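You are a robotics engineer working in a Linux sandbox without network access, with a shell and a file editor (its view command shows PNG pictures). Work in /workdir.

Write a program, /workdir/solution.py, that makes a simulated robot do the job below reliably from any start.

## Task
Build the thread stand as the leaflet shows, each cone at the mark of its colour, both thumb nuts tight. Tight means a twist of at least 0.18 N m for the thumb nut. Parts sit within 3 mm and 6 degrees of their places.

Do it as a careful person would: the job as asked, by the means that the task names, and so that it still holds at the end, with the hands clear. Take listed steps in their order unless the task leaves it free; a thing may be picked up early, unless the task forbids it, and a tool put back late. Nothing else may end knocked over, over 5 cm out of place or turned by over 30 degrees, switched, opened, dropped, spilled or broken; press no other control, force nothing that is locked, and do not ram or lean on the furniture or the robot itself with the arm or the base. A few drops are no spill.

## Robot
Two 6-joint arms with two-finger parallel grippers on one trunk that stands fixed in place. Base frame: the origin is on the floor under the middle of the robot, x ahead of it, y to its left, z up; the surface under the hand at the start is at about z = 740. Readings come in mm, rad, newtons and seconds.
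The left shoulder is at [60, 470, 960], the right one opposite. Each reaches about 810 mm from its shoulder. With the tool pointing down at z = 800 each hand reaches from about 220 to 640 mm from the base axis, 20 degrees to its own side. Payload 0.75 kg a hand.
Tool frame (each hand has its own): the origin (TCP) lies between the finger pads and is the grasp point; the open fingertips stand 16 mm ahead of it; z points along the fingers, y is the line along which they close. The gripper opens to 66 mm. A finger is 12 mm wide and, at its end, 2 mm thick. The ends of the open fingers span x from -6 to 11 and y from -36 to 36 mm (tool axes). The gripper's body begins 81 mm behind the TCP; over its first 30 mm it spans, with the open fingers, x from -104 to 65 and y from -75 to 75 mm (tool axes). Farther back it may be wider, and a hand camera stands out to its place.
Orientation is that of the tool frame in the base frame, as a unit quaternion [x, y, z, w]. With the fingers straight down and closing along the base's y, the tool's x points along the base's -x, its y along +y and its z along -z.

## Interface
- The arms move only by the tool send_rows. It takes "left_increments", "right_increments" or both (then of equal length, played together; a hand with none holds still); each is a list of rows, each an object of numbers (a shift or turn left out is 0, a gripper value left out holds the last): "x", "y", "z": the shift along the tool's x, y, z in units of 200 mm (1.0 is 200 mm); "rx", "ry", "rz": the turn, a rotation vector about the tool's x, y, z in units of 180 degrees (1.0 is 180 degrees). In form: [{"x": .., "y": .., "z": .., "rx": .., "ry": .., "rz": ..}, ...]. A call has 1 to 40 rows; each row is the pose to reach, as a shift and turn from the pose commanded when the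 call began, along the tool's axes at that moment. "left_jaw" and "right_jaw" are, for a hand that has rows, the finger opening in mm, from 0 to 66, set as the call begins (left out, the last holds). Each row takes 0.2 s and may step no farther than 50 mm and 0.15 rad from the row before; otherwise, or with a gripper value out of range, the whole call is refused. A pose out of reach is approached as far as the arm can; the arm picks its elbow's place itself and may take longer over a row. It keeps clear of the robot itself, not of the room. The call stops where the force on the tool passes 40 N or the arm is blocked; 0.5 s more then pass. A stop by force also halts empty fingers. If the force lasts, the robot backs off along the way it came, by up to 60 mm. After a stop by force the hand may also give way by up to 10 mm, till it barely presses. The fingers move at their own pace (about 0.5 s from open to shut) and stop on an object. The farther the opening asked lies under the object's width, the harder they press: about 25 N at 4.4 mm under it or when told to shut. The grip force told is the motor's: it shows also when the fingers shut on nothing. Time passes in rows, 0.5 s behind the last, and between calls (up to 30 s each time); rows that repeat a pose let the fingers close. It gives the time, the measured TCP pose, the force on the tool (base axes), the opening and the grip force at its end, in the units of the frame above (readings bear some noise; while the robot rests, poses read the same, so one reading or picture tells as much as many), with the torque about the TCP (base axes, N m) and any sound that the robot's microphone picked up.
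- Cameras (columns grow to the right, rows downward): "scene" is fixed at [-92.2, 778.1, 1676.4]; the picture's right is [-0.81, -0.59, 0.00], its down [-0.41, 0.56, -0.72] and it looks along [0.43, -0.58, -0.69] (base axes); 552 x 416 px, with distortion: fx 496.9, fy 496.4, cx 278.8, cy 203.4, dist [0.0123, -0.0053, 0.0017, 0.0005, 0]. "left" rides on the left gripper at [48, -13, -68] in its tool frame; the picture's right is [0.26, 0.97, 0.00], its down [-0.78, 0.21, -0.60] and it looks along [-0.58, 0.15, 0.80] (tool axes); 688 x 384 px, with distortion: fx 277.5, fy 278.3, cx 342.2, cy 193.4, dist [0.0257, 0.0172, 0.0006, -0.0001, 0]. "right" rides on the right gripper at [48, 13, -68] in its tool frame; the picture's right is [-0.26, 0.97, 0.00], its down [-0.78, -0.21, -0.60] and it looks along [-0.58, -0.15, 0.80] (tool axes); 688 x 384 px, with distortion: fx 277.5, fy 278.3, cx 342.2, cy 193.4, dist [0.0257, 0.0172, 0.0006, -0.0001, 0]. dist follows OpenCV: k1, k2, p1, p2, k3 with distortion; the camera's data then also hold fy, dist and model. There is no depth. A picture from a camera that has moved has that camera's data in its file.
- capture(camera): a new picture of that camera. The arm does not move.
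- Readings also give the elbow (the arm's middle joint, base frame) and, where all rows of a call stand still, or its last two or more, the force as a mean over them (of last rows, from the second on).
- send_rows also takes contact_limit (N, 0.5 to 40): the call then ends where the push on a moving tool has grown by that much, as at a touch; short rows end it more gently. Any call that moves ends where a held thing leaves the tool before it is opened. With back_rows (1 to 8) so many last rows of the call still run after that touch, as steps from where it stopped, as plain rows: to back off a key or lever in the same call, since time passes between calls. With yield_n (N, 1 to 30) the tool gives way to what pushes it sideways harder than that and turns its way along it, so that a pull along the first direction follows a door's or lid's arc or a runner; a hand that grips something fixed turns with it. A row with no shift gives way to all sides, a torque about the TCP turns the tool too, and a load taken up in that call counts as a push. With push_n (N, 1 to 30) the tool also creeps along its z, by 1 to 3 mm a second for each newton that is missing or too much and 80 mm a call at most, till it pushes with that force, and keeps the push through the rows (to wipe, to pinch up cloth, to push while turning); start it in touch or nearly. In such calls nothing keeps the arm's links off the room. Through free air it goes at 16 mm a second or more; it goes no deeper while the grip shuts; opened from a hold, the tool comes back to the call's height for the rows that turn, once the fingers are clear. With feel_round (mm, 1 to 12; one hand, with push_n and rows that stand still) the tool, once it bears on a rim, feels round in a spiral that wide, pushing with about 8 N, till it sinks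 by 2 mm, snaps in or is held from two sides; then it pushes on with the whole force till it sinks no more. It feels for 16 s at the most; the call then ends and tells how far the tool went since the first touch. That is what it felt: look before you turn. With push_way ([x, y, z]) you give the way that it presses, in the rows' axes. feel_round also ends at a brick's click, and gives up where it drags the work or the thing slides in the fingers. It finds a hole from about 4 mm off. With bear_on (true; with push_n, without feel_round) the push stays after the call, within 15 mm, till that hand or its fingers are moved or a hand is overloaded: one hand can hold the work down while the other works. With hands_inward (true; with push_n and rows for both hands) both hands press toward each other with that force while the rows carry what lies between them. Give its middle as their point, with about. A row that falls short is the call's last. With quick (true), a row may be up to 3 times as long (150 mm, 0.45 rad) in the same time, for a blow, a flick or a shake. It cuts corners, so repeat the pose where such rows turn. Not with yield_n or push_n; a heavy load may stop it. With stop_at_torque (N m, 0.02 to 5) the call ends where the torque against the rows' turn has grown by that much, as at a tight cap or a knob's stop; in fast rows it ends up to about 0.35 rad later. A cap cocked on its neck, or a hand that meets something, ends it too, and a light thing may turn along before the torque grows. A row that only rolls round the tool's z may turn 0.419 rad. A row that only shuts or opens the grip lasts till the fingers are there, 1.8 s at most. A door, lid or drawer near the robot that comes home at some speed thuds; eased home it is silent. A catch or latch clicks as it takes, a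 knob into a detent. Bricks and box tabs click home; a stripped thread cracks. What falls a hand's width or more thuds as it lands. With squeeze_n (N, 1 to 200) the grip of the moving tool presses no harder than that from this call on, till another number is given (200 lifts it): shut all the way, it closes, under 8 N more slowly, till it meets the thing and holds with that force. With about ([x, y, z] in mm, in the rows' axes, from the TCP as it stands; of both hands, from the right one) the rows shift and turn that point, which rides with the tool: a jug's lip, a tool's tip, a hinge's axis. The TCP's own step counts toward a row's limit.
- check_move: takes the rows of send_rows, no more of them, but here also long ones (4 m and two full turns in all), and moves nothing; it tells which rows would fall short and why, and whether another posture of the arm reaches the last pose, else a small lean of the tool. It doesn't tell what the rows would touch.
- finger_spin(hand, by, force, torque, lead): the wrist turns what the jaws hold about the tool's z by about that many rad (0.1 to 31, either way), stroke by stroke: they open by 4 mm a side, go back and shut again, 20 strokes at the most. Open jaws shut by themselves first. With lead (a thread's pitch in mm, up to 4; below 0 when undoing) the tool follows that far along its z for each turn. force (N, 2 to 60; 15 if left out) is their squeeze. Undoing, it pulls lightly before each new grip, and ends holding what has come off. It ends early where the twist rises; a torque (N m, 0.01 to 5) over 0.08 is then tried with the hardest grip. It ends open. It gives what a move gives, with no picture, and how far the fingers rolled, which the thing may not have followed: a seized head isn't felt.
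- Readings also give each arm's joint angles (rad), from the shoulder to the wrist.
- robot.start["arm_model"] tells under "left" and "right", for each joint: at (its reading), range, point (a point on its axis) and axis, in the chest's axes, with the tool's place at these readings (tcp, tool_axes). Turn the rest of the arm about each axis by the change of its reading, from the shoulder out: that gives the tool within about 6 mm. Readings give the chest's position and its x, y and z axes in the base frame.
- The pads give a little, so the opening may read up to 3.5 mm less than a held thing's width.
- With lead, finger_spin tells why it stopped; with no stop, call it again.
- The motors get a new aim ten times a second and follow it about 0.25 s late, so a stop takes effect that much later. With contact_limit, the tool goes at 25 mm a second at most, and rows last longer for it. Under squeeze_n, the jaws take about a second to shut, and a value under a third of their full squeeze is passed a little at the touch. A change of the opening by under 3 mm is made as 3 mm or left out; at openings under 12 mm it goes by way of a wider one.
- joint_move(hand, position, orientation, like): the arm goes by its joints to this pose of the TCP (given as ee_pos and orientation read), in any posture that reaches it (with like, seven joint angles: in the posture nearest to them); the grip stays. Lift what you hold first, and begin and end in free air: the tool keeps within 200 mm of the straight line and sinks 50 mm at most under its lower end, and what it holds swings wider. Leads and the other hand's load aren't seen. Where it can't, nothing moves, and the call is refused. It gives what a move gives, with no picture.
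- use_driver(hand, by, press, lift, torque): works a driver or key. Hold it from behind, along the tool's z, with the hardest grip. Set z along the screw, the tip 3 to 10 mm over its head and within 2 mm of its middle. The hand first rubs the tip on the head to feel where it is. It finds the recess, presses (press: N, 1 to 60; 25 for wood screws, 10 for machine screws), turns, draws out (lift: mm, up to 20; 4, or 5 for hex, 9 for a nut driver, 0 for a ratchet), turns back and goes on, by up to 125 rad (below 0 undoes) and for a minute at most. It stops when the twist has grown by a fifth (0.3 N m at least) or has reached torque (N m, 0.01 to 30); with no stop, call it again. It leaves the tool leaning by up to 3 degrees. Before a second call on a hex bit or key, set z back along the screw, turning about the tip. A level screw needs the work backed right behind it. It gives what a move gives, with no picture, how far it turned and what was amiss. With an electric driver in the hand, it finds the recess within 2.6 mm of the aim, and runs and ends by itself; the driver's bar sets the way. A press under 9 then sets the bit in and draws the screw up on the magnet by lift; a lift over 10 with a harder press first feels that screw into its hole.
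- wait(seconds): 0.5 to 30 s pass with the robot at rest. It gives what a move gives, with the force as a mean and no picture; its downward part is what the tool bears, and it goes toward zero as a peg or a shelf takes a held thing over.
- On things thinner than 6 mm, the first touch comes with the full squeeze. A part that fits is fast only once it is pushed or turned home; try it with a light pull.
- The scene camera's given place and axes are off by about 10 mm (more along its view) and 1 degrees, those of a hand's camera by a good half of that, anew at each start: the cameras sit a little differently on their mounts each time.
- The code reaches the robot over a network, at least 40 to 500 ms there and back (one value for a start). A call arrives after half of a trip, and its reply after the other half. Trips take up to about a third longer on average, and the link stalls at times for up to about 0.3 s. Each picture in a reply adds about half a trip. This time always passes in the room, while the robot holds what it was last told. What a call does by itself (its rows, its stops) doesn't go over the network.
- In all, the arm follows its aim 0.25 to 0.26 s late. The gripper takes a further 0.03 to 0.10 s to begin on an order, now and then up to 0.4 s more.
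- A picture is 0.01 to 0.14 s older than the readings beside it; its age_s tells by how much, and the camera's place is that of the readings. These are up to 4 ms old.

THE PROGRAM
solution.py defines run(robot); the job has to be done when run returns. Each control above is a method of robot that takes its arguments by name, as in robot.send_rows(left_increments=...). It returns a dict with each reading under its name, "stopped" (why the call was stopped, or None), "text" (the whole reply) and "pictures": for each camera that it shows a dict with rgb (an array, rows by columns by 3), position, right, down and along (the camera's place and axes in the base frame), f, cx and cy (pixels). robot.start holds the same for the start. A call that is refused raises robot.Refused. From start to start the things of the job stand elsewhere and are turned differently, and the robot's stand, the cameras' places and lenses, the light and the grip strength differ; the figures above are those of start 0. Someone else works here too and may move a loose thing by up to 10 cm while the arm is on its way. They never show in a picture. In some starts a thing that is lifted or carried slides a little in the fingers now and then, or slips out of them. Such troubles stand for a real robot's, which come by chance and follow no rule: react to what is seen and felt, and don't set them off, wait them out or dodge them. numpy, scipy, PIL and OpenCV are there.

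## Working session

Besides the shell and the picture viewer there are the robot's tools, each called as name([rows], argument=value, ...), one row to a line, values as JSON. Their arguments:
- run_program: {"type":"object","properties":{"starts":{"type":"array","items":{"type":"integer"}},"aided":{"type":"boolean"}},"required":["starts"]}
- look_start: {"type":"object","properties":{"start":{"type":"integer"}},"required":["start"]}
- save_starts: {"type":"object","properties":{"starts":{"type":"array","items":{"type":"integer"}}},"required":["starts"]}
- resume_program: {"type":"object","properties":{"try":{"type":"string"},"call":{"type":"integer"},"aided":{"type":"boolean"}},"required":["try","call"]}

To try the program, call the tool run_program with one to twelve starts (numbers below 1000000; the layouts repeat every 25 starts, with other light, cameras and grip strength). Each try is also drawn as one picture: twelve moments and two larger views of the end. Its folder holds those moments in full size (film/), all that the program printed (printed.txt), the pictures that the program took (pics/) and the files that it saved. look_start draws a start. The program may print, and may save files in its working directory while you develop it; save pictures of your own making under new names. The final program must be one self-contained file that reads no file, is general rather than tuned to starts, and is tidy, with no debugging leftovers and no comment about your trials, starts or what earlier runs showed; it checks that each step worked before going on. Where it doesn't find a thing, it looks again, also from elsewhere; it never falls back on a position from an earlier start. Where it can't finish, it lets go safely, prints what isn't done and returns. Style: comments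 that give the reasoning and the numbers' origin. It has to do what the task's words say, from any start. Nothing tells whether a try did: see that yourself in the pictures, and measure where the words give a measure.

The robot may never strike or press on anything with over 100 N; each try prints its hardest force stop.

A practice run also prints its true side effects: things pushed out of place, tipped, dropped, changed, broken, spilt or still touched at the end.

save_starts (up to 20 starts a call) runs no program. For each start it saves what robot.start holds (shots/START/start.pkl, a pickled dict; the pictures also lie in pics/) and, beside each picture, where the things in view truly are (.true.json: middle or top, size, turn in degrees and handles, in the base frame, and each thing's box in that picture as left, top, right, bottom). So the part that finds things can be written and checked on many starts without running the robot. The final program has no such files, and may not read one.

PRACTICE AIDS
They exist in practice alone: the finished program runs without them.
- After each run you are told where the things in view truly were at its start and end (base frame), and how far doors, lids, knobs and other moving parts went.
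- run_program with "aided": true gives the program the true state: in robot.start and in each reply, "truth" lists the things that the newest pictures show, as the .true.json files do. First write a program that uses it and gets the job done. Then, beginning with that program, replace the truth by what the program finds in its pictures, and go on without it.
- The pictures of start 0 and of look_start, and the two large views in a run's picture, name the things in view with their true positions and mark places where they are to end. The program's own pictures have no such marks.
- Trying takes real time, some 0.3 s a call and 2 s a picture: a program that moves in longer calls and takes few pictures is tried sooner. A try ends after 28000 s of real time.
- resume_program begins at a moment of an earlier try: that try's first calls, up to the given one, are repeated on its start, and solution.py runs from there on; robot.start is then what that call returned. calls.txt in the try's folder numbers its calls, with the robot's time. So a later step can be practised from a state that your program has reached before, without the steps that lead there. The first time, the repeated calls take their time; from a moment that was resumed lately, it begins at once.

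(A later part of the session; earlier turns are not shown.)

```bash
cd /workdir && ls -la . src tools runs && cat src/a_geometry.py src/b_shapes.py
```

```text
.:
total 48
drwxr-xr-x 10 agent agent 4096 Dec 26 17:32 .
drwxr-xr-x 22 root  root  4096 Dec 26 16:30 ..
drwxr-xr-x  3 agent agent 4096 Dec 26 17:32 old
drwxr-xr-x  2 agent agent 4096 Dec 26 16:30 pics
drwxr-xr-x 14 agent agent 4096 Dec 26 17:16 runs
drwxr-xr-x 22 agent agent 4096 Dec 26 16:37 shots
-rw-r--r--  1 agent agent 7854 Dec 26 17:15 solution.py
drwxr-xr-x  2 agent agent 4096 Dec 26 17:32 src
drwxr-xr-x  3 agent agent 4096 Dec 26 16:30 start0
drwxr-xr-x  2 agent agent 4096 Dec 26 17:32 tools
drwxr-xr-x  2 agent agent 4096 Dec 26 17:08 v

runs:
total 56
drwxr-xr-x 14 agent agent 4096 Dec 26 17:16 .
drwxr-xr-x 10 agent agent 4096 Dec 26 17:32 ..
drwxr-xr-x  3 agent agent 4096 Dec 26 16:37 002_start1
drwxr-xr-x  4 agent agent 4096 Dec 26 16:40 003_start1
drwxr-xr-x  4 agent agent 4096 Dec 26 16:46 004_start0
drwxr-xr-x  4 agent agent 4096 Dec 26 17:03 005_start0
drwxr-xr-x  4 agent agent 4096 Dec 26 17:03 005_start2
drwxr-xr-x  4 agent agent 4096 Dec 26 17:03 005_start5
drwxr-xr-x  4 agent agent 4096 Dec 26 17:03 005_start8
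drwxr-xr-x  4 agent agent 4096 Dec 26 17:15 006_start0
drwxr-xr-x  4 agent agent 4096 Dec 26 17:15 006_start3
drwxr-xr-x  4 agent agent 4096 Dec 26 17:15 006_start8
drwxr-xr-x  4 agent agent 4096 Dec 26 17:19 007_start0
drwxr-xr-x  4 agent agent 4096 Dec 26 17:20 007_start8

src:
total 60
drwxr-xr-x  2 agent agent  4096 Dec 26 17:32 .
drwxr-xr-x 10 agent agent  4096 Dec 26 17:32 ..
-rw-r--r--  1 agent agent  5148 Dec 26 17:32 a_geometry.py
-rw-r--r--  1 agent agent 12938 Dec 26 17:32 b_shapes.py
-rw-r--r--  1 agent agent 10789 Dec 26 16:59 c_vision.py
-rw-r--r--  1 agent agent  2730 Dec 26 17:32 d_belief.py
-rw-r--r--  1 agent agent  8609 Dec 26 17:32 e_arm.py

tools:
total 96
drwxr-xr-x  2 agent agent 4096 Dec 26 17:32 .
drwxr-xr-x 10 agent agent 4096 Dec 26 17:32 ..
-rw-r--r--  1 agent agent 3242 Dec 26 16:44 base.py
-rw-r--r--  1 agent agent 3977 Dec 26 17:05 batch.py
-rw-r--r--  1 agent agent 1491 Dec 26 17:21 boxes.py
-rw-r--r--  1 agent agent 3947 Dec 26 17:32 cal.py
-rw-r--r--  1 agent agent 1792 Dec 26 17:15 dev.py
-rw-r--r--  1 agent agent 3662 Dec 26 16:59 dims.py
-rw-r--r--  1 agent agent  864 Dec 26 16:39 e1.py
-rw-r--r--  1 agent agent 1352 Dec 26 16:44 e2.py
-rw-r--r--  1 agent agent 1303 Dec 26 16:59 e3.py
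-rw-r--r--  1 agent agent 1534 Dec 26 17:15 e4.py
-rw-r--r--  1 agent agent 3096 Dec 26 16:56 fit_fingers.py
-rw-r--r--  1 agent agent 1640 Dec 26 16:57 fit_fingers2.py
-rw-r--r--  1 agent agent 4189 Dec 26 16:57 fit_fingers3.py
-rw-r--r--  1 agent agent 1147 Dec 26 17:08 ident.py
-rw-r--r--  1 agent agent 2568 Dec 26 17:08 ident2.py
-rw-r--r--  1 agent agent 1557 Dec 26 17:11 layouts.py
-rw-r--r--  1 agent agent  917 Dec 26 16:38 mont.py
-rw-r--r--  1 agent agent 2138 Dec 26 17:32 off.py
-rw-r--r--  1 agent agent 4336 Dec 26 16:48 sfm.py
-rw-r--r--  1 agent agent  539 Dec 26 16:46 snaps.py
import itertools

import cv2
import numpy as np
from scipy.sparse.csgraph import dijkstra
from scipy.spatial.transform import Rotation


# ----------------------------------------------------------------------------
# Poses and the arm's kinematics.  Lengths are mm, angles rad, poses 4 x 4.
# ----------------------------------------------------------------------------

TABLE_Z = 740.0
UP = np.array([0.0, 0.0, 1.0])
DEG = np.pi / 180

# Link lengths and joint ranges as robot.start["arm_model"] gives them.  Elbow and
# wrist stay bent a little: straight (0.196 and 0 rad), they would lose a freedom.
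UPPER_ARM = np.array([59.55, 0.0, 300.0])
FOREARM = 300.0
WRIST_TO_TCP = 199.8
JOINT_LOW = np.array([-3.054, -1.815, 0.27, -3.054, 0.12, -3.054])
JOINT_HIGH = np.array([3.054, 1.222, 3.107, 3.054, 2.199, 3.054])


def unit(v):
    return v / np.maximum(np.linalg.norm(v, axis=-1, keepdims=True), 1e-12)


def wrap(angle, period=2 * np.pi):
    return (angle + period / 2) % period - period / 2


def turn(axis, angle):
    """Rotation matrices about base axis 0, 1 or 2; angle may be an array."""
    c, s = np.cos(angle), np.sin(angle)
    i, j = (axis + 1) % 3, (axis + 2) % 3
    R = np.zeros(np.shape(angle) + (3, 3))
    R[..., axis, axis] = 1
    R[..., i, i], R[..., i, j], R[..., j, i], R[..., j, j] = c, -s, s, c
    return R


def pose(p=(0, 0, 0), R=np.eye(3)):
    p, R = np.asarray(p, float), np.asarray(R)
    T = np.zeros(np.broadcast_shapes(p.shape[:-1], R.shape[:-2]) + (4, 4))
    T[..., :3, :3], T[..., :3, 3], T[..., 3, 3] = R, p, 1
    return T


def inverse(T):
    Rt = np.swapaxes(T[..., :3, :3], -1, -2)
    return pose(-(Rt @ T[..., :3, 3:])[..., 0], Rt)


def apply(T, points):
    return np.asarray(points, float) @ np.swapaxes(T[..., :3, :3], -1, -2) + (
        T[:3, 3] if T.ndim == 2 else T[..., None, :3, 3])


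def twist(v):
    """The pose that lies a small shift v[:3] and turn v[3:] from the origin."""
    return pose(v[:3], Rotation.from_rotvec(v[3:]).as_matrix())


def untwist(T):
    return np.r_[T[:3, 3], Rotation.from_matrix(T[:3, :3]).as_rotvec()]


def adjoint(T):
    """Carries a twist from the frame T to the frame in which T is given."""
    R = T[:3, :3]
    return np.block([[R, np.cross(T[:3, 3], R.T).T], [np.zeros((3, 3)), R]])


def shifted(T, by):
    return pose(T[..., :3, 3] + by, T[..., :3, :3])


def raised(T, height):
    return shifted(T, np.multiply.outer(height, UP))


def backed(T, distance):
    """A tool pose, drawn back along its fingers."""
    return T @ pose(np.multiply.outer(distance, -UP))


def standing(x, y, z, yaw=0.0):
    return pose(np.stack(np.broadcast_arrays(x, y, z), -1), turn(2, yaw))


def yaw_of(T):
    return np.arctan2(T[1, 0], T[0, 0])


def tilt_of(T):
    return np.arccos(np.clip(T[2, 2], -1, 1))


def leaning(azimuth, lean):
    """Tool axes with the closing line level and the fingers pointing down,
    leaned toward the azimuth.  The camera is on the side they lean away from."""
    return turn(2, azimuth) @ turn(1, np.pi - np.asarray(lean))


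def link_poses(q):
    """Elbow, wrist and tool pose in the shoulder's frame, for joint angles (..., 6)."""
    upper = turn(2, q[..., 0]) @ turn(1, q[..., 1])
    fore = upper @ turn(1, q[..., 2])
    tool = fore @ turn(2, q[..., 3]) @ turn(1, q[..., 4]) @ turn(2, q[..., 5])
    elbow = upper @ UPPER_ARM
    wrist = elbow + FOREARM * fore[..., 2]
    return elbow, wrist, pose(wrist + WRIST_TO_TCP * tool[..., 2], tool)


def forward(q):
    return link_poses(q)[2]


def joints_for(T):
    """Joint angles for tool poses in the shoulder's frame, with the wrist pitched
    down.  Beyond the reach the arm comes out straight, which is out of range."""
    w = T[..., :3, 3] - WRIST_TO_TCP * T[..., :3, 2]
    upper, crank = np.linalg.norm(UPPER_ARM), np.arctan2(UPPER_ARM[0], UPPER_ARM[2])
    bend = np.arccos(np.clip(((w * w).sum(-1) - upper ** 2 - FOREARM ** 2) / (2 * upper * FOREARM), -1, 1))
    waist = np.arctan2(w[..., 1], w[..., 0])
    shoulder = (np.arctan2(np.hypot(w[..., 0], w[..., 1]), w[..., 2]) - crank
                - np.arctan2(FOREARM * np.sin(bend), upper + FOREARM * np.cos(bend)))
    fore = turn(2, waist) @ turn(1, shoulder + bend + crank)
    M = np.swapaxes(fore, -1, -2) @ T[..., :3, :3]
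    return np.stack([waist, shoulder, bend + crank, np.arctan2(M[..., 1, 2], M[..., 0, 2]),
                     np.arccos(np.clip(M[..., 2, 2], -1, 1)),
                     np.arctan2(M[..., 2, 1], -M[..., 2, 0])], -1)


def in_range(q, margin=0.0):
    return ((q > JOINT_LOW + margin) & (q < JOINT_HIGH - margin)).all(-1)


def jacobian(q):
    """The tool's twist, in its own frame, for each joint's turn."""
    moved = inverse(forward(q)) @ forward(q + 1e-4 * np.eye(6))
    return np.c_[moved[:, :3, 3], Rotation.from_matrix(moved[:, :3, :3]).as_rotvec()].T / 1e-4


def polyline(corners, count):
    """count points on each leg of a line through the corners, with the last corner."""
    corners = np.asarray(corners, float)
    legs = [np.linspace(a, b, count, endpoint=False) for a, b in zip(corners, corners[1:])]
    return np.vstack(legs + [corners[-1:]])
# ----------------------------------------------------------------------------
# Shapes: the edges that a camera can find on a part, and its solid bodies.
# ----------------------------------------------------------------------------

# How a face differs from what lies across its edge, as weights on R, G, B.
# White parts beat the wood most in blue, green ones fall short of it in red.
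WHITE = (0.0, 0.2, 0.8)
LIT = (0.33, 0.34, 0.33)
DARK = (-0.45, -0.4, -0.15)
GREEN = (-1.0, 0.0, 0.0)
ANY = (0.0, 0.0, 0.0)       # a change of colour, either way


class Shape:
    """Edges are kept as samples.  Each lies between a main face and a second
    one.  It is an outline where one of them is seen and a crease where both are."""

    def __init__(self):
        self.parts = []         # sampled edges
        self.flanks = []        # cone flanks, whose outline depends on the view
        self.boxes = []         # (low corner, high corner)
        self.drums = []         # (x, y, z low, z high, r low, r high)

    def add_edge(self, points, tangent, main, second, outline, crease):
        n = len(points)
        looks = [np.full(3, np.nan) if look is None else look for look in (outline, crease)]
        self.parts.append([np.broadcast_to(np.asarray(a, float), (n, 3))
                           for a in (points, tangent, main, second, *looks)])

    def line(self, a, b, main, second, outline, crease=None, step=4.0):
        a, b = np.array(a, float), np.array(b, float)
        n = int(np.clip(round(np.linalg.norm(b - a) / step), 4, 48))
        t = np.linspace(0.5, n - 0.5, n)[:, None] / n * 0.9 + 0.05
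        self.add_edge(a + t * (b - a), unit(b - a), unit(np.array(main, float)),
                      unit(np.array(second, float)), outline, crease)

    def ring(self, r, z, main, second, outline, crease=None, at=(0, 0), n=24):
        """A level circle; the faces' normals are given as (outward, upward).
        Each quarter counts as an edge of its own."""
        for a in np.split((np.arange(n) + 0.5) * 2 * np.pi / n, 4):
            out = np.c_[np.cos(a), np.sin(a), 0 * a]
            self.add_edge(r * out + (*at, z), np.cross(UP, out), unit(main[0] * out + main[1] * UP),
                          unit(second[0] * out + second[1] * UP), outline, crease)

    def frame(self, half_x, half_y, z, up, outline, crease=None, at=(0, 0), hole=False, step=4.0):
        """The four edges of a level face that looks up (1) or down (-1), or of a hole in it."""
        corners = np.array([(1, 1), (-1, 1), (-1, -1), (1, -1), (1, 1)]) * (half_x, half_y)
        for a, b in zip(corners, corners[1:]):
            wall = unit(np.r_[a + b, 0.0]) * (-1 if hole else 1)
            self.line((*(a + at), z), (*(b + at), z), up * UP, wall, outline, crease, step)

    def uprights(self, half_x, half_y, low, high, outline, crease, at=(0, 0), step=4.0):
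        for sx, sy in ((1, 1), (-1, 1), (-1, -1), (1, -1)):
            x, y = at[0] + sx * half_x, at[1] + sy * half_y
            self.line((x, y, low), (x, y, high), (sx, 0, 0), (0, sy, 0), outline, crease, step)

    def drum(self, low, high, r_low, r_high, look=None, at=(0, 0), n=6):
        self.drums.append((*at, low, high, r_low, r_high))
        if look is not None:
            self.flanks.append((*at, low, high, r_low, r_high, look, n))

    def box(self, half_x, half_y, low, high, at=(0, 0)):
        self.boxes.append((np.array([at[0] - half_x, at[1] - half_y, low]),
                           np.array([at[0] + half_x, at[1] + half_y, high])))

    def edges(self, eye):
        """The samples as seen from eye: points, tangents, a direction into the
        face that is seen, its look (NaN if the edge is hidden) and edge numbers."""
        points, tangent, main, second, outline, crease = (np.vstack(a) for a in zip(*self.parts))
        group = np.repeat(np.arange(len(self.parts)), [len(p[0]) for p in self.parts])
        ray = unit(eye - points)
        facing = np.c_[(main * ray).sum(1), (second * ray).sum(1)]
        sees_main, sees_second = (facing > 0.02).T
        # A face seen nearly edge-on puts two edges too close together to tell apart.
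        look = np.where((sees_main & sees_second)[:, None], crease, outline)
        look[~(sees_main | sees_second)] = np.nan
        own, other = (np.where(sees_main[:, None], a, b) for a, b in ((main, second), (second, main)))
        into = unit((own * other).sum(1)[:, None] * own - other)
        found = [(points, tangent, into, look, group)]
        for x, y, low, high, r_low, r_high, look, n in self.flanks:
            slope = (r_high - r_low) / (high - low)
            cosine = (r_low + slope * (eye[2] - low)) / max(np.hypot(eye[0] - x, eye[1] - y), 1e-6)
            z = np.linspace(low, high, 2 * n + 1)[1::2, None]
            for way in (1, -1):
                a = np.arctan2(eye[1] - y, eye[0] - x) + way * np.arccos(np.clip(cosine, -1, 1))
                out = np.array([np.cos(a), np.sin(a), 0])
                found.append(((x, y, 0) + (r_low + slope * (z - low)) * out + z * UP,
                              np.tile(unit(UP + slope * out), (n, 1)), np.tile(-out, (n, 1)),
                              np.tile(look if abs(cosine) < 0.97 else (np.nan,) * 3, (n, 1)),
                              np.full(n, len(self.parts) + len(found))))
        return [np.concatenate(a) for a in zip(*found)]

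    def hides(self, eye, points, margin):
        """Whether the body, grown by margin, cuts the lines from eye to points."""
        way = points - eye
        way = np.where(np.abs(way) < 1e-9, 1e-9, way)
        end = 1 - 1.5 / np.linalg.norm(way, axis=1)     # an edge does not hide itself
        hidden = np.zeros(len(points), bool)
        for low, high in self.boxes:
            a, b = (low - margin - eye) / way, (high + margin - eye) / way
            hidden |= np.maximum(np.minimum(a, b).max(1), 0) < np.minimum(np.maximum(a, b).min(1), end)
        for x, y, low, high, r_low, r_high in self.drums:
            a, b = (low - margin - eye[2]) / way[:, 2], (high + margin - eye[2]) / way[:, 2]
            start, stop = np.maximum(np.minimum(a, b), 0), np.minimum(np.maximum(a, b), end)
            slope = (r_high - r_low) / (high - low)
            r, dr, off = r_low + margin + slope * (eye[2] - low), slope * way[:, 2], eye[:2] - (x, y)
            square = (way[:, :2] ** 2).sum(1) - dr ** 2
            linear = way[:, :2] @ off - r * dr
            nearest = np.clip(-linear / np.where(square > 1e-9, square, 1e-9), start, np.maximum(stop, start))
            inside = [square * t * t + 2 * linear * t + off @ off - r * r < 0 for t in (start, stop, nearest)]
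            hidden |= (start < stop) & np.any(inside, 0)
        return hidden

    def distance(self, points):
        """From points (n x 3) to the nearest solid body; below 0 inside it."""
        beyond = [np.maximum(low - points, points - high) for low, high in self.boxes]
        for x, y, low, high, r_low, r_high in self.drums:
            radius = np.interp(points[:, 2], (low, high), (r_low, r_high))
            slant = (high - low) / np.hypot(high - low, r_high - r_low)
            beyond.append(np.c_[(np.hypot(points[:, 0] - x, points[:, 1] - y) - radius) * slant,
                                np.maximum(low - points[:, 2], points[:, 2] - high)])
        return np.min([np.linalg.norm(np.maximum(b, 0), axis=1) + np.minimum(b.max(1), 0) for b in beyond], 0)

    def hulls(self):
        """For each solid body, the points whose convex hull it is."""
        circle = turn(2, np.arange(12) * np.pi / 6)[:, :, 0]
        return ([np.array(list(itertools.product(*zip(low, high)))) for low, high in self.boxes]
                + [np.vstack([r_low * circle + (x, y, low), r_high * circle + (x, y, high)])
                   for x, y, low, high, r_low, r_high in self.drums])


# The parts, measured in calibrated close-ups.  Each stands on z = 0 with its middle
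# on the z axis; the foot's and the bar's length lies along y.
SPINDLES = (110.0, 0.0, -110.0)
SOCKETS = (187.0, -187.0)
PLATE_TOP, SOCKET_TOP, SPINDLE_TOP = 14.2, 38.8, 115.0
HUB_TOP, HOLDER_TOP, NUT_TOP = 20.5, 33.8, 18.3
POST_SHOULDER, POST_TOP = 215.0, 237.0
BAR_TOP, REST_TOP, RACK_FLOOR = 7.8, 14.0, 8.0
RACK_SLOTS = (30.0, -30.0)
TOP, BOTTOM, OUTSIDE, INSIDE = (0, 1), (0, -1), (1, 0), (-1, 0)


def foot_shape():
    s = Shape()
    s.box(57.9, 204.8, 0, PLATE_TOP)
    s.frame(57.9, 204.8, PLATE_TOP, 1, WHITE, WHITE, step=6)
    s.frame(57.9, 204.8, 4.3, -1, WHITE, step=9)
    for y in SPINDLES:
        s.drum(PLATE_TOP, SPINDLE_TOP - 2, 4, 4, ANY, (0, y), n=12)
        s.ring(3.2, SPINDLE_TOP - 1, TOP, OUTSIDE, WHITE, None, (0, y), n=8)
        for way in (1, -1):     # the ends of the colour mark on the front face
            end = y + 22 * way
            s.line((-57.9, end, 6.3), (-57.9, end, 12.2), (-1, 0, 0), (0.1, -way, 0), WHITE, WHITE, step=10)
    for y in SOCKETS:
        s.box(14, 14, PLATE_TOP, SOCKET_TOP - 3, (0, y))
        s.frame(9.5, 9.5, SOCKET_TOP - 2.5, 1, None, LIT, (0, y), hole=True, step=3)
    return s


def dish_shape():
    s = Shape()
    s.drum(0, 3, 52.5, 52.5)
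    s.drum(3, HUB_TOP, 10.5, 10.5)
    s.ring(53.7, 7.9, TOP, (1, -0.3), WHITE, WHITE, n=72)
    s.ring(10.5, HUB_TOP, TOP, OUTSIDE, None, LIT)
    s.ring(4.3, HUB_TOP, TOP, INSIDE, LIT, LIT, n=16)
    return s


def holder_shape():
    s = Shape()
    s.drum(0, 12, 14, 14, DARK, n=3)
    s.drum(12, HOLDER_TOP, 14, 10.8, DARK)
    s.ring(14, 0, BOTTOM, OUTSIDE, DARK)
    s.ring(14, 12, (1, 0.2), OUTSIDE, DARK)
    s.ring(10.8, HOLDER_TOP, TOP, (1, 0.2), DARK, LIT)
    s.ring(3.9, HOLDER_TOP, TOP, INSIDE, LIT, LIT, n=12)
    return s


def nut_shape():
    s = Shape()
    s.drum(0, 6, 8, 8)
    s.drum(6, NUT_TOP, 13.7, 13.7, DARK, n=4)
    s.ring(8, 0, BOTTOM, OUTSIDE, DARK, n=16)
    s.ring(13.4, 6, BOTTOM, OUTSIDE, DARK)
    s.ring(13.4, NUT_TOP, TOP, OUTSIDE, DARK, LIT)
    s.ring(2.9, NUT_TOP, TOP, INSIDE, LIT, LIT, n=12)
    return s


def post_shape():
    s = Shape()
    s.box(8, 8, 0, POST_SHOULDER)
    s.drum(POST_SHOULDER, POST_TOP - 1, 2.8, 2.8, ANY, n=5)
    for low, high in ((2, 70), (70, 140), (140, POST_SHOULDER)):
        s.uprights(8, 8, low, high, ANY, ANY, step=6)
    s.frame(8, 8, 0, -1, ANY, step=3)
    s.frame(8, 8, POST_SHOULDER, 1, ANY, ANY, step=3)
    return s


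def cone_shape():
    s = Shape()
    s.drum(0.3, 32, 46, 25.4, GREEN)
    s.drum(32, 135, 23.4, 23.4, ANY, n=14)
    s.drum(135, 158, 23.4, 15)
    s.drum(158, 169, 13, 13, GREEN, n=3)
    s.ring(46, 0.3, (1, 1), BOTTOM, GREEN, n=48)
    s.ring(13, 169, TOP, OUTSIDE, ANY)
    s.ring(10.3, 169, TOP, INSIDE, LIT, LIT)
    return s


def bar_shape():
    s = Shape()
    s.box(12, 201.9, 0, BAR_TOP)
    s.frame(12, 201.9, BAR_TOP, 1, WHITE, WHITE)
    s.frame(12, 201.9, 0, -1, WHITE, step=8)
    for y in SOCKETS:
        s.ring(3.4, BAR_TOP, TOP, INSIDE, WHITE, WHITE, (0, y), n=12)
    for y in SPINDLES:
        s.ring(2, BAR_TOP, TOP, INSIDE, WHITE, WHITE, (0, y), n=8)
    return s


def rack_shape():
    """The black block in which the posts wait."""
    s = Shape()
    s.box(52, 22, 0, RACK_FLOOR)
    s.frame(52, 22, RACK_FLOOR, 1, DARK)
    s.frame(52, 22, 0, -1, DARK)
    for x in RACK_SLOTS:
        s.box(14, 14, RACK_FLOOR, 32, (x, 0))
    return s


def rests_shape():
    """The two black blocks on which the bar waits."""
    s = Shape()
    for y in (70, -70):
        s.box(24, 16, 0, REST_TOP, (0, y))
    return s


def fingers_shape(gap):
    """The fingers' outline in the tool frame, as the hand's camera sees it."""
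    s = Shape()
    for way in (1, -1):
        g = way * gap / 2
        s.line((8.1, g, 16), (-1.8, g, 16), (0, -way, 0), (0, 0, 1), DARK, step=1.5)
        s.line((-1.8, g, 16), (-21.9, g + 5.55 * way, -40), (0, -way, 0), (-1, 0, 0.25), DARK, step=2.5)
        s.line((8.1, g + 1.9 * way, 16), (14.4, g + 15.9 * way, -16), (1, 0, 0.25), (0, way, 0.4), DARK, step=1.5)
    return s


def hand_spheres(gap, tips):
    """Spheres (x, y, z, r) that fill the hand, in the tool frame.  The sizes follow the
    task's figures and pictures of one hand by the other."""
    g = gap / 2
    rods = [[(0, 0, -105, 27), (0, 0, -200, 34)],                   # motor and wrist
            [(-45, 0, -115, 14), (-80, 0, -110, 28)],               # bracket with its box
            [(54, -14, -76, 14), (54, 14, -76, 14)],                # camera
            [(-8, -48, -84, 19), (-8, 48, -84, 19)], [(6, -48, -84, 19), (6, 48, -84, 19)]]     # rail
    for way in (1, -1):
        for x in (-13, 10):
            rods.append([(x / 4 + 2, way * (g + 9), -10, 7), (x, way * (g + 17), -45, 12),
                         (x, way * (g + 22), -72, 15)])
        if tips:
            rods.append([(3, way * (g + 1), 12, 5), (3, way * (g + 5), 0, 7)])
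    return np.vstack([polyline(rod, max(1, round(np.linalg.norm(np.subtract(*rod[:2])) / 22))) for rod in rods])
```

```bash
cd /workdir && cat src/c_vision.py src/d_belief.py src/e_arm.py
```

```text
# ----------------------------------------------------------------------------
# Fitting a shape's edges to one picture.
# ----------------------------------------------------------------------------

class Samples:
    """Edge samples in a picture: pixel, unit normal into the face seen, look,
    weight, depth, and the pixel's change for a twist of the part (n x 2 x 6)."""

    def __init__(self, uv, normal, look, group, depth, motion):
        self.uv, self.normal, self.look, self.depth, self.motion = uv, normal, look, depth, motion
        self.across = np.einsum("nij,ni->nj", motion, normal)
        self.group = np.unique(group, return_inverse=True)[1]
        # Samples closer than about 2 px share their noise, and all samples of one
        # edge share its bias (blur, shadow, rounded corners: 0.25 px and 0.2 mm).
        self.count = np.bincount(self.group)[self.group]
        length = np.array([np.ptp(uv[self.group == g], axis=0).max() for g in range(self.group.max() + 1)])
        self.free = np.minimum(self.count, 1 + length[self.group] / 2)
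        self.share = np.sqrt(self.free) / self.count    # an edge counts with the root of its length
        self.share[(look == 0).all(1)] *= 0.6           # an edge of either sign is met by chance more often


class View:
    """One picture with its lens."""

    def __init__(self, picture):
        self.rgb = cv2.GaussianBlur(picture["rgb"].astype(np.float32), (0, 0), 0.7)
        self.height, self.width = self.rgb.shape[:2]
        self.focal = np.array([picture["f"], picture.get("fy", picture["f"])])
        self.centre = np.array([picture["cx"], picture["cy"]])
        self.dist = np.asarray(picture.get("dist", np.zeros(5)), float)
        self.clear = np.ones((self.height, self.width), np.uint8)   # 0 where the own fingers are
        # Contrast is judged against the picture's own brightness.
        self.gain = 170.0 / max(np.percentile(self.rgb[::4, ::4].mean(2), 85), 40.0)

    def pixels(self, points):
        """Camera-frame points to pixels, with OpenCV's distortion model."""
        xy = points[..., :2] / np.maximum(points[..., 2:], 1e-3)
        x, y = xy[..., 0], xy[..., 1]
        r = np.minimum(x * x + y * y, 4.0)
        k1, k2, p1, p2, k3 = self.dist
        radial = 1 + r * (k1 + r * (k2 + r * k3))
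        return self.centre + self.focal * np.stack([x * radial + 2 * p1 * x * y + p2 * (r + 2 * x * x),
                                                    y * radial + p1 * (r + 2 * y * y) + 2 * p2 * x * y], -1)

    def shows(self, uv, border=3):
        u, v = np.round(np.clip(uv, -1, 1e4)).astype(int).T
        inside = (u >= border) & (u < self.width - border) & (v >= border) & (v < self.height - border)
        return (inside & (self.clear[np.where(inside, v, 0), np.where(inside, u, 0)] > 0)).T

    def colours(self, uv):
        flat = np.clip(uv, -1, 1e4).reshape(-1, 2).astype(np.float32)
        rows = -(-len(flat) // 1024)                    # remap takes at most 32767 a side
        grid = np.resize(flat, (rows, 1024, 2))
        out = cv2.remap(self.rgb, grid, None, cv2.INTER_LINEAR, borderMode=cv2.BORDER_REPLICATE)
        return out.reshape(-1, 3)[:len(flat)].reshape(uv.shape[:-1] + (3,))

    def samples(self, shape, T, hidden=None):
        """The edges of a shape at pose T (camera frame) that this picture can show."""
        eye = inverse(T)[:3, 3]
        points, tangent, into, look, group = shape.edges(eye)
        seen = apply(T, points)
        keep = np.flatnonzero(~np.isnan(look[:, 0]) & (seen[:, 2] > 15) & self.shows(self.pixels(seen)))
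        keep = keep[~shape.hides(eye, points[keep], -0.4)]
        if hidden is not None and len(keep):
            keep = keep[~hidden(seen[keep])]
        if len(keep) < 6:
            return None
        points, seen, uv = points[keep], seen[keep], self.pixels(seen[keep])
        shift = np.stack([self.pixels(seen + 0.01 * axis) - uv for axis in T[:3, :3].T], -1) / 0.01
        along = unit(np.einsum("nij,nj->ni", shift, tangent[keep]))
        normal = np.c_[-along[:, 1], along[:, 0]]
        normal *= np.where(np.einsum("nij,nj,ni->n", shift, into[keep], normal) < 0, -1, 1)[:, None]
        motion = np.concatenate([shift, np.cross(points[:, None], shift)], -1)
        return Samples(uv, normal, look[keep], group[keep], seen[:, 2], motion)

    def strength(self, step, look):
        """0 to 1: how well a colour step per pixel agrees with an edge's look.
        The cameras' grain alone gives steps of up to about 1.5."""
        step = step * self.gain
        size = np.where((look == 0).all(-1), np.sqrt((step * step).mean(-1)), (step * look).sum(-1))
        return np.maximum(size - 1.5, 0) / (np.abs(size) + 5), size

    def profiles(self, s, reach, pitch):
        """Edge strength along each sample's normal, from -reach to reach pixels."""
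        t = np.arange(-np.ceil(reach / pitch) - 1, np.ceil(reach / pitch) + 2) * pitch
        line = s.uv[:, None] + t[:, None] * s.normal[:, None]
        side = (s.normal[:, ::-1] * (-1, 1))[:, None]
        colour = sum(self.colours(line + k * side) for k in (-1, 0, 1)) / 3
        strength, size = self.strength((colour[:, 2:] - colour[:, :-2]) / (2 * pitch), s.look[:, None])
        return t[1:-1], strength * self.shows(line[:, 1:-1], 1), size

    def slide(self, s, root, prior):
        """The best twist among those that mainly shift the part in the picture."""
        to_shift = s.motion.mean(0) @ root
        reach = np.minimum(3.5 * np.linalg.norm(to_shift, axis=1), 120)
        pitch = max(1.5, np.sqrt(reach.prod()) / 30)
        grid = np.stack(np.meshgrid(*(np.arange(-(r // pitch), r // pitch + 1) * pitch for r in reach)), -1)
        z = grid.reshape(-1, 2) @ np.linalg.pinv(to_shift, 1e-3).T
        z = z[(z * z).sum(1) < 3.6 ** 2]
        few = np.unique(np.linspace(0, len(s.uv) - 1, 70).astype(int))
        uv = s.uv[few] + np.einsum("nij,hj->hni", s.motion[few] @ root, z)
        width = max(1.5, pitch)
        step = (self.colours(uv + width * s.normal[few]) - self.colours(uv - width * s.normal[few])) / 4
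        strength = np.where(self.shows(uv), self.strength(step, s.look[few])[0], 0.2)
        return z[np.argmax(strength @ s.share[few] * len(s.uv) / len(few) - prior * (z * z).sum(1))]

    def shake(self, s, root, start, spread, prior):
        """Cross-entropy search over all six freedoms, on ever sharper edge profiles."""
        across = s.across @ root
        reach = np.clip(3 * np.sqrt(np.einsum("ni,ij,nj->n", across, spread, across)).max(), 4, 45)
        t, strength, _ = self.profiles(s, reach, 1.0)
        strength = strength.astype(np.float32)
        random, mean = np.random.default_rng(0), np.zeros(6)
        for _ in range(8):
            size = np.sqrt(np.einsum("ni,ij,nj->n", across, spread, across).mean())
            if size < 0.5:
                break
            wide = 2 * int(size / 3) + 1
            soft = cv2.blur(cv2.dilate(strength, np.ones((1, wide), np.uint8)), (wide, 1))
            z = mean + random.standard_normal((700, 6)) @ matrix_root(spread).T
            index = np.clip(np.round(z @ across.T - t[0]), 0, len(t) - 1).astype(int)
            score = soft[np.arange(len(across)), index] @ s.share - prior * ((start + z) ** 2).sum(1)
            best = z[np.argsort(-score)[:25]]
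            mean, spread = best.mean(0), 1.3 * np.cov(best.T) + 0.03 * spread
        return start + mean

    def nearest_edges(self, s, reach):
        """For each sample the offset to the likeliest edge near it, and its strength."""
        t, strength, size = self.profiles(s, reach + 1, 0.5)
        peak = (size[:, 1:-1] >= size[:, :-2]) & (size[:, 1:-1] > size[:, 2:])
        score = np.where(peak, strength[:, 1:-1] * np.exp(-2 * (t[1:-1] / reach) ** 2), 0)
        rows, k = np.arange(len(score)), score.argmax(1) + 1
        before, at, after = size[rows, k - 1], size[rows, k], size[rows, k + 1]
        offset = t[k] + np.clip(0.25 * (before - after) / np.minimum(before - 2 * at + after, -1e-6), -0.5, 0.5)
        return offset, strength[rows, k] * (score.max(1) > 0)

    def fit(self, shape, T, covariance, hidden=None):
        """Fits a shape that is expected at T, with this covariance of its twist."""
        root, prior = matrix_root(covariance), 0.15
        s = self.samples(shape, T, hidden)
        if s is None:
            return None
        z, spread = np.zeros(6), np.eye(6)
        to_shift = s.motion.mean(0) @ root
        rest = np.eye(6) - np.linalg.pinv(to_shift, 1e-3) @ to_shift
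        wobble, unslid = (np.sqrt(((s.across @ root @ m) ** 2).sum(1).mean()) for m in (spread, rest))
        if wobble > 2 and wobble > 2.5 * unslid:
            z = self.slide(s, root, prior)
            spread = rest + (np.eye(6) - rest) * (max(1.0, unslid) / wobble) ** 2
            s = self.samples(shape, T @ twist(root @ z), hidden)
        if s is not None and wobble > 0.8:
            z = self.shake(s, root, z, spread, prior)
        for reach in (3.0, 2.2, 2.0):
            s = self.samples(shape, T @ twist(root @ z), hidden)
            if s is None:
                return None
            offset, strength = self.nearest_edges(s, reach)
            noise = 0.2 * s.count / s.free + s.count * (0.25 ** 2 + (0.2 * self.focal[0] / s.depth) ** 2)
            across, step = s.across @ root, np.zeros(6)
            for _ in range(4):
                miss = offset - across @ step
                weight = np.minimum(2 * strength, 1) / (1 + (2.5 * miss / reach) ** 2) ** 2 / noise
                step = np.linalg.solve(across.T @ (weight[:, None] * across) + np.eye(6),
                                       across.T @ (weight * offset) - z)
            information = s.across.T @ (weight[:, None] * s.across)
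            pull = information @ root @ z + s.across.T @ (weight * offset)
            z = z + step
        found = np.minimum(3 * strength, 1) * np.exp(-(miss / 1.3) ** 2)
        return Fit(T @ twist(root @ z), information, pull, found @ s.share / s.share.sum(),
                   s.share.sum(), np.linalg.norm(z), s, found)


class Fit:
    """pose: in the camera frame.  information, pull: the normal equations of the
    twist from the expected pose.  support: the share of the edges that was found.
    amount: how much edge was in view.  surprise: the twist in standard deviations."""

    def __init__(self, T, information, pull, support, amount, surprise, samples, found):
        self.pose, self.information, self.pull = T, information, pull
        self.support, self.amount, self.surprise = support, amount, surprise
        self.samples, self.found = samples, found


def matrix_root(covariance):
    values, vectors = np.linalg.eigh(covariance)
    return vectors * np.sqrt(np.maximum(values, 1e-14))
# ----------------------------------------------------------------------------
# What is known of all poses: one extended Kalman filter.
# ----------------------------------------------------------------------------

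def spread(shift=0.0, lift=0.0, tilt=0.0, yaw=0.0):
    """The covariance of a twist: deviations in mm along and across z, and in degrees."""
    return np.diag([shift, shift, lift, tilt * DEG, tilt * DEG, yaw * DEG]) ** 2


class Belief:
    """The joint covariance of the errors of all frames.  The arms' calibration is
    part of it, so every picture of a known part also improves that."""

    def __init__(self):
        self.frames = []
        self.covariance = np.zeros((0, 0))

    def enrol(self, frame):
        self.frames.append(frame)
        self.covariance = np.pad(self.covariance, (0, 6))
        return slice(len(self.covariance) - 6, len(self.covariance))

    def update(self, H, information, pull, noise):
        """Takes in normal equations for the twist H @ errors + noise."""
        reach = self.covariance @ H.T
        gain = reach @ np.linalg.inv(np.eye(6) + information @ (H @ reach + noise))
        step = gain @ pull
        self.covariance -= gain @ information @ reach.T
        self.covariance = (self.covariance + self.covariance.T) / 2
        for frame in self.frames:
            frame.correct(step[frame.block])


class Frame:
    """A pose relative to a parent frame (None: the room), with its error in the filter."""

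    def __init__(self, belief, parent, local, covariance):
        self.belief, self.block = belief, belief.enrol(self)
        self.put(parent, local, covariance)

    def put(self, parent, local, covariance):
        """Sets the frame anew and forgets what was known of it."""
        self.parent, self.local = parent, local
        self.belief.covariance[self.block] = self.belief.covariance[:, self.block] = 0
        self.loosen(covariance)

    def loosen(self, covariance):
        self.belief.covariance[self.block, self.block] += covariance

    def correct(self, step):
        self.local = self.local @ twist(step)

    def locate(self, parent=None):
        """The pose in the room, and its twist for each error of the filter."""
        if parent is None:
            parent = self.parent.locate() if self.parent else (np.eye(4), np.zeros((6, len(self.belief.covariance))))
        J = adjoint(inverse(self.local)) @ parent[1]
        J[:, self.block] += np.eye(6)
        return parent[0] @ self.local, J

    @property
    def pose(self):
        return self.parent.pose @ self.local if self.parent else self.local

    def rides_on(self, other):
        return self is other or self.parent is not None and self.parent.rides_on(other)
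# ----------------------------------------------------------------------------
# One arm: where its tool truly is, and how to get it to a pose.
# ----------------------------------------------------------------------------

class Trouble(Exception):
    """A step did not work; the job may try it again."""


# The true tool follows the readings to 0.3 mm once the shoulder's place, the
# joints' zeros and the camera's mount are known.  Their spreads follow the task's
# figures: some millimetres and 2 to 6 degrees, and a good half of 10 mm and 1 degree.
SHOULDER_SPREAD = spread(6, 3, 0.4)
ZERO_SPREAD = np.diag([0.015, 0.010, 0.012, 0.035, 0.035, 0.030]) ** 2
MOUNT_SPREAD = spread(3.5, 6.5, 0.6, 0.8)
READING_NOISE = spread(0.2, 0.2, 0.06, 0.06)

# By friction and sag a joint rests off its command: by the first row after it turned
# forward, by the second after it turned back (rad).  Each free move refines these.
JOINT_LAG = np.array([[-0.003, 0.006, -0.006, -0.003, -0.003, -0.004],
                      [0.003, 0.038, 0.010, 0.003, 0.008, 0.004]])

FULL_GAP = 66.0


class Arm(Frame):
    """The tool's frame.  Its six errors in the filter are the joints' zeros."""

    def __init__(self, robot, side, belief):
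        self.robot, self.side = robot, side
        self.shoulder = pose(np.add(robot.start["chest position"], robot.start["arm_model"][side]["point"][1]))
        super().__init__(belief, Frame(belief, None, self.shoulder, SHOULDER_SPREAD), None, ZERO_SPREAD)
        self.zeros = np.zeros(6)
        self.read(robot.start)
        picture = robot.start["pictures"][side]
        axes = Rotation.from_matrix(np.array([picture[axis] for axis in ("right", "down", "along")]).T)
        mount = inverse(self.shoulder @ forward(self.q)) @ pose(picture["position"], axes.as_matrix())
        self.camera = Frame(belief, self, mount, MOUNT_SPREAD)
        self.aim, self.aim_known = self.q, False    # the commanded joint angles
        self.lag = JOINT_LAG.copy()
        self.load = None                            # the part in the fingers

    def correct(self, step):
        self.zeros = self.zeros + step

    def locate(self, q=None):
        q = (self.q if q is None else q) + self.zeros
        shoulder, J = self.parent.locate()
        J = adjoint(inverse(forward(q))) @ J
        J[:, self.block] += jacobian(q)
        return shoulder @ forward(q), J

    @property
    def pose(self):
        return self.tool(self.q)

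    def tool(self, q):
        """The true tool poses at these joint readings."""
        return self.parent.pose @ forward(q + self.zeros)

    def joints(self, T):
        """The joint readings at which the tool truly is at these poses."""
        return joints_for(inverse(self.parent.pose) @ T) - self.zeros

    def spheres(self, q, gap, tips=True, load=None):
        """Centres (..., n, 3) and radii of the spheres that fill the arm and its load."""
        elbow, wrist, tool = link_poses(q + self.zeros)
        hand = hand_spheres(gap, tips)
        if load is not None:
            hand = np.vstack([hand, np.c_[apply(load.local, load.kind.outline), np.zeros(len(load.kind.outline))]])
        links = np.moveaxis(polyline([elbow / 2, elbow, (elbow + wrist) / 2, wrist], 4), 0, -2)
        centres = np.concatenate([apply(tool, hand[:, :3]), links], -2)
        return apply(self.parent.pose, centres), np.r_[hand[:, 3], polyline([[45], [55], [35], [35]], 4)[:, 0]]

    def read(self, reply):
        reading = {key[len(self.side) + 1:]: value for key, value in reply.items() if key.startswith(self.side)}
        T = pose(reading["ee_pos"], Rotation.from_quat(reading["orientation"]).as_matrix())
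        self.q = joints_for(inverse(self.shoulder) @ T)
        self.gap, self.grip_force = reading["finger_gap"], reading["gripper_force"]
        self.force, self.torque = np.array(reading["wrist_force"]), np.array(reading["wrist_torque"])

    def find_aim(self):
        """Rows count from the commanded pose, which a reading does not tell.  At the
        start and after a stop, a joint move to about the present pose fixes it."""
        if not self.aim_known:
            self.aim = np.clip(self.q - self.lag.mean(0), JOINT_LOW, JOINT_HIGH)
            T = self.shoulder @ forward(self.aim)
            self.read(self.robot.joint_move(hand=self.side, position=T[:3, 3].tolist(),
                                            orientation=Rotation.from_matrix(T[:3, :3]).as_quat().tolist()))
            self.aim_known = True

    def send(self, aims, jaw=None, **options):
        """Commands these joint angles row by row.  Gives the reason if the call stops."""
        rows = []
        for before, after in zip([self.aim, *aims], aims):     # a row may take 50 mm and 0.15 rad
            step = untwist(inverse(forward(before)) @ forward(after))
            count = int(max(np.linalg.norm(step[:3]) / 46, np.linalg.norm(step[3:]) / 0.14)) + 1
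            rows += list(np.linspace(before, after, count + 1)[1:])
        if jaw is not None:
            options[self.side + "_jaw"] = float(jaw)
        while rows:
            back = inverse(forward(self.aim))
            steps = np.array([untwist(back @ forward(q)) for q in rows[:40]])
            count = max(1, np.logical_and.accumulate(np.linalg.norm(steps[:, 3:], axis=1) < 2.8).sum())
            steps = steps[:count] / np.repeat([200, np.pi], 3)
            options[self.side + "_increments"] = [dict(zip(("x", "y", "z", "rx", "ry", "rz"), step))
                                                  for step in steps.tolist()]
            reply = self.robot.send_rows(**options)
            self.read(reply)
            self.aim, rows = rows[count - 1], rows[count:]
            if reply["stopped"]:
                self.aim, self.aim_known = self.q - self.lag.mean(0), False
                return reply["stopped"]
        return None

    def follow(self, path, free=True, hold=0, jaw=None, **options):
        """Moves the joints along a path, one row a point.  Each joint's command leads
        it by its friction.  A move that may touch something teaches nothing of that."""
        lag, last, run, aims = self.q - self.aim, self.q, np.zeros(6), []
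        for q in path:
            lag = np.clip(lag - 4 * (q - last), *self.lag)      # the lead turns round within a short way
            run = np.clip(run + q - last, -0.015, 0.015)
            aims.append(np.clip(q - lag, JOINT_LOW - 0.05, JOINT_HIGH))
            last = q
        self.loosen(np.eye(6) * 3e-7 * np.abs(last - self.q).max())     # what the calibration leaves out
        stopped = self.send(aims + aims[-1:] * hold, jaw, **options)
        if stopped and free:
            raise Trouble(f"the {self.side} arm was stopped: {stopped}")
        if free and self.aim_known:
            lag = np.clip(self.q - self.aim, 2.5 * JOINT_LAG[0] - 0.02, 1.5 * JOINT_LAG[1] + 0.01)
            self.lag += 0.5 * (lag - self.lag) * np.array([run > 0.012, run < -0.012])
            self.lag = np.array([np.minimum(self.lag[0], lag), np.maximum(self.lag[1], lag)])
        return stopped

    def line(self, goal, step):
        """Joint angles along the straight way to a pose, step mm apart at most."""
        start = self.pose
        way = untwist(inverse(start) @ goal)
        count = int(max(np.linalg.norm(way[:3]), 200 * np.linalg.norm(way[3:])) / step) + 1
        path = self.joints(np.array([start @ twist(way * k / count) for k in range(1, count + 1)]))
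        if not in_range(path, -0.03).all() or np.abs(np.diff([self.q, *path], axis=0)).max() > 1:
            raise Trouble(f"the {self.side} arm cannot go straight to {goal[:3, 3].round()}")
        return path

    def glide(self, goal, step=8.0, **options):
        return self.follow(self.line(goal, step), **options)

    def miss(self, goal, point):
        """How far a point of the tool is from its place at the goal, in the room's axes."""
        return apply(self.pose, point) - apply(goal, point)

    def settle(self, goal, point, tolerance, height=1.5, tries=8):
        """Corrects until the point is within tolerance sideways and within height upward.
        The joints stick and slip by about a millimetre, so this may take a few goes."""
        for _ in range(tries):
            miss = self.miss(goal, point)
            if np.hypot(*miss[:2]) < tolerance and abs(miss[2]) < height:
                break
            self.glide(goal)

    def set_jaw(self, gap, squeeze=200.0):
        """Opens or shuts the fingers and waits for them."""
        self.send([self.aim] * (5 if squeeze < 200 else 2), gap, squeeze_n=float(squeeze))
```

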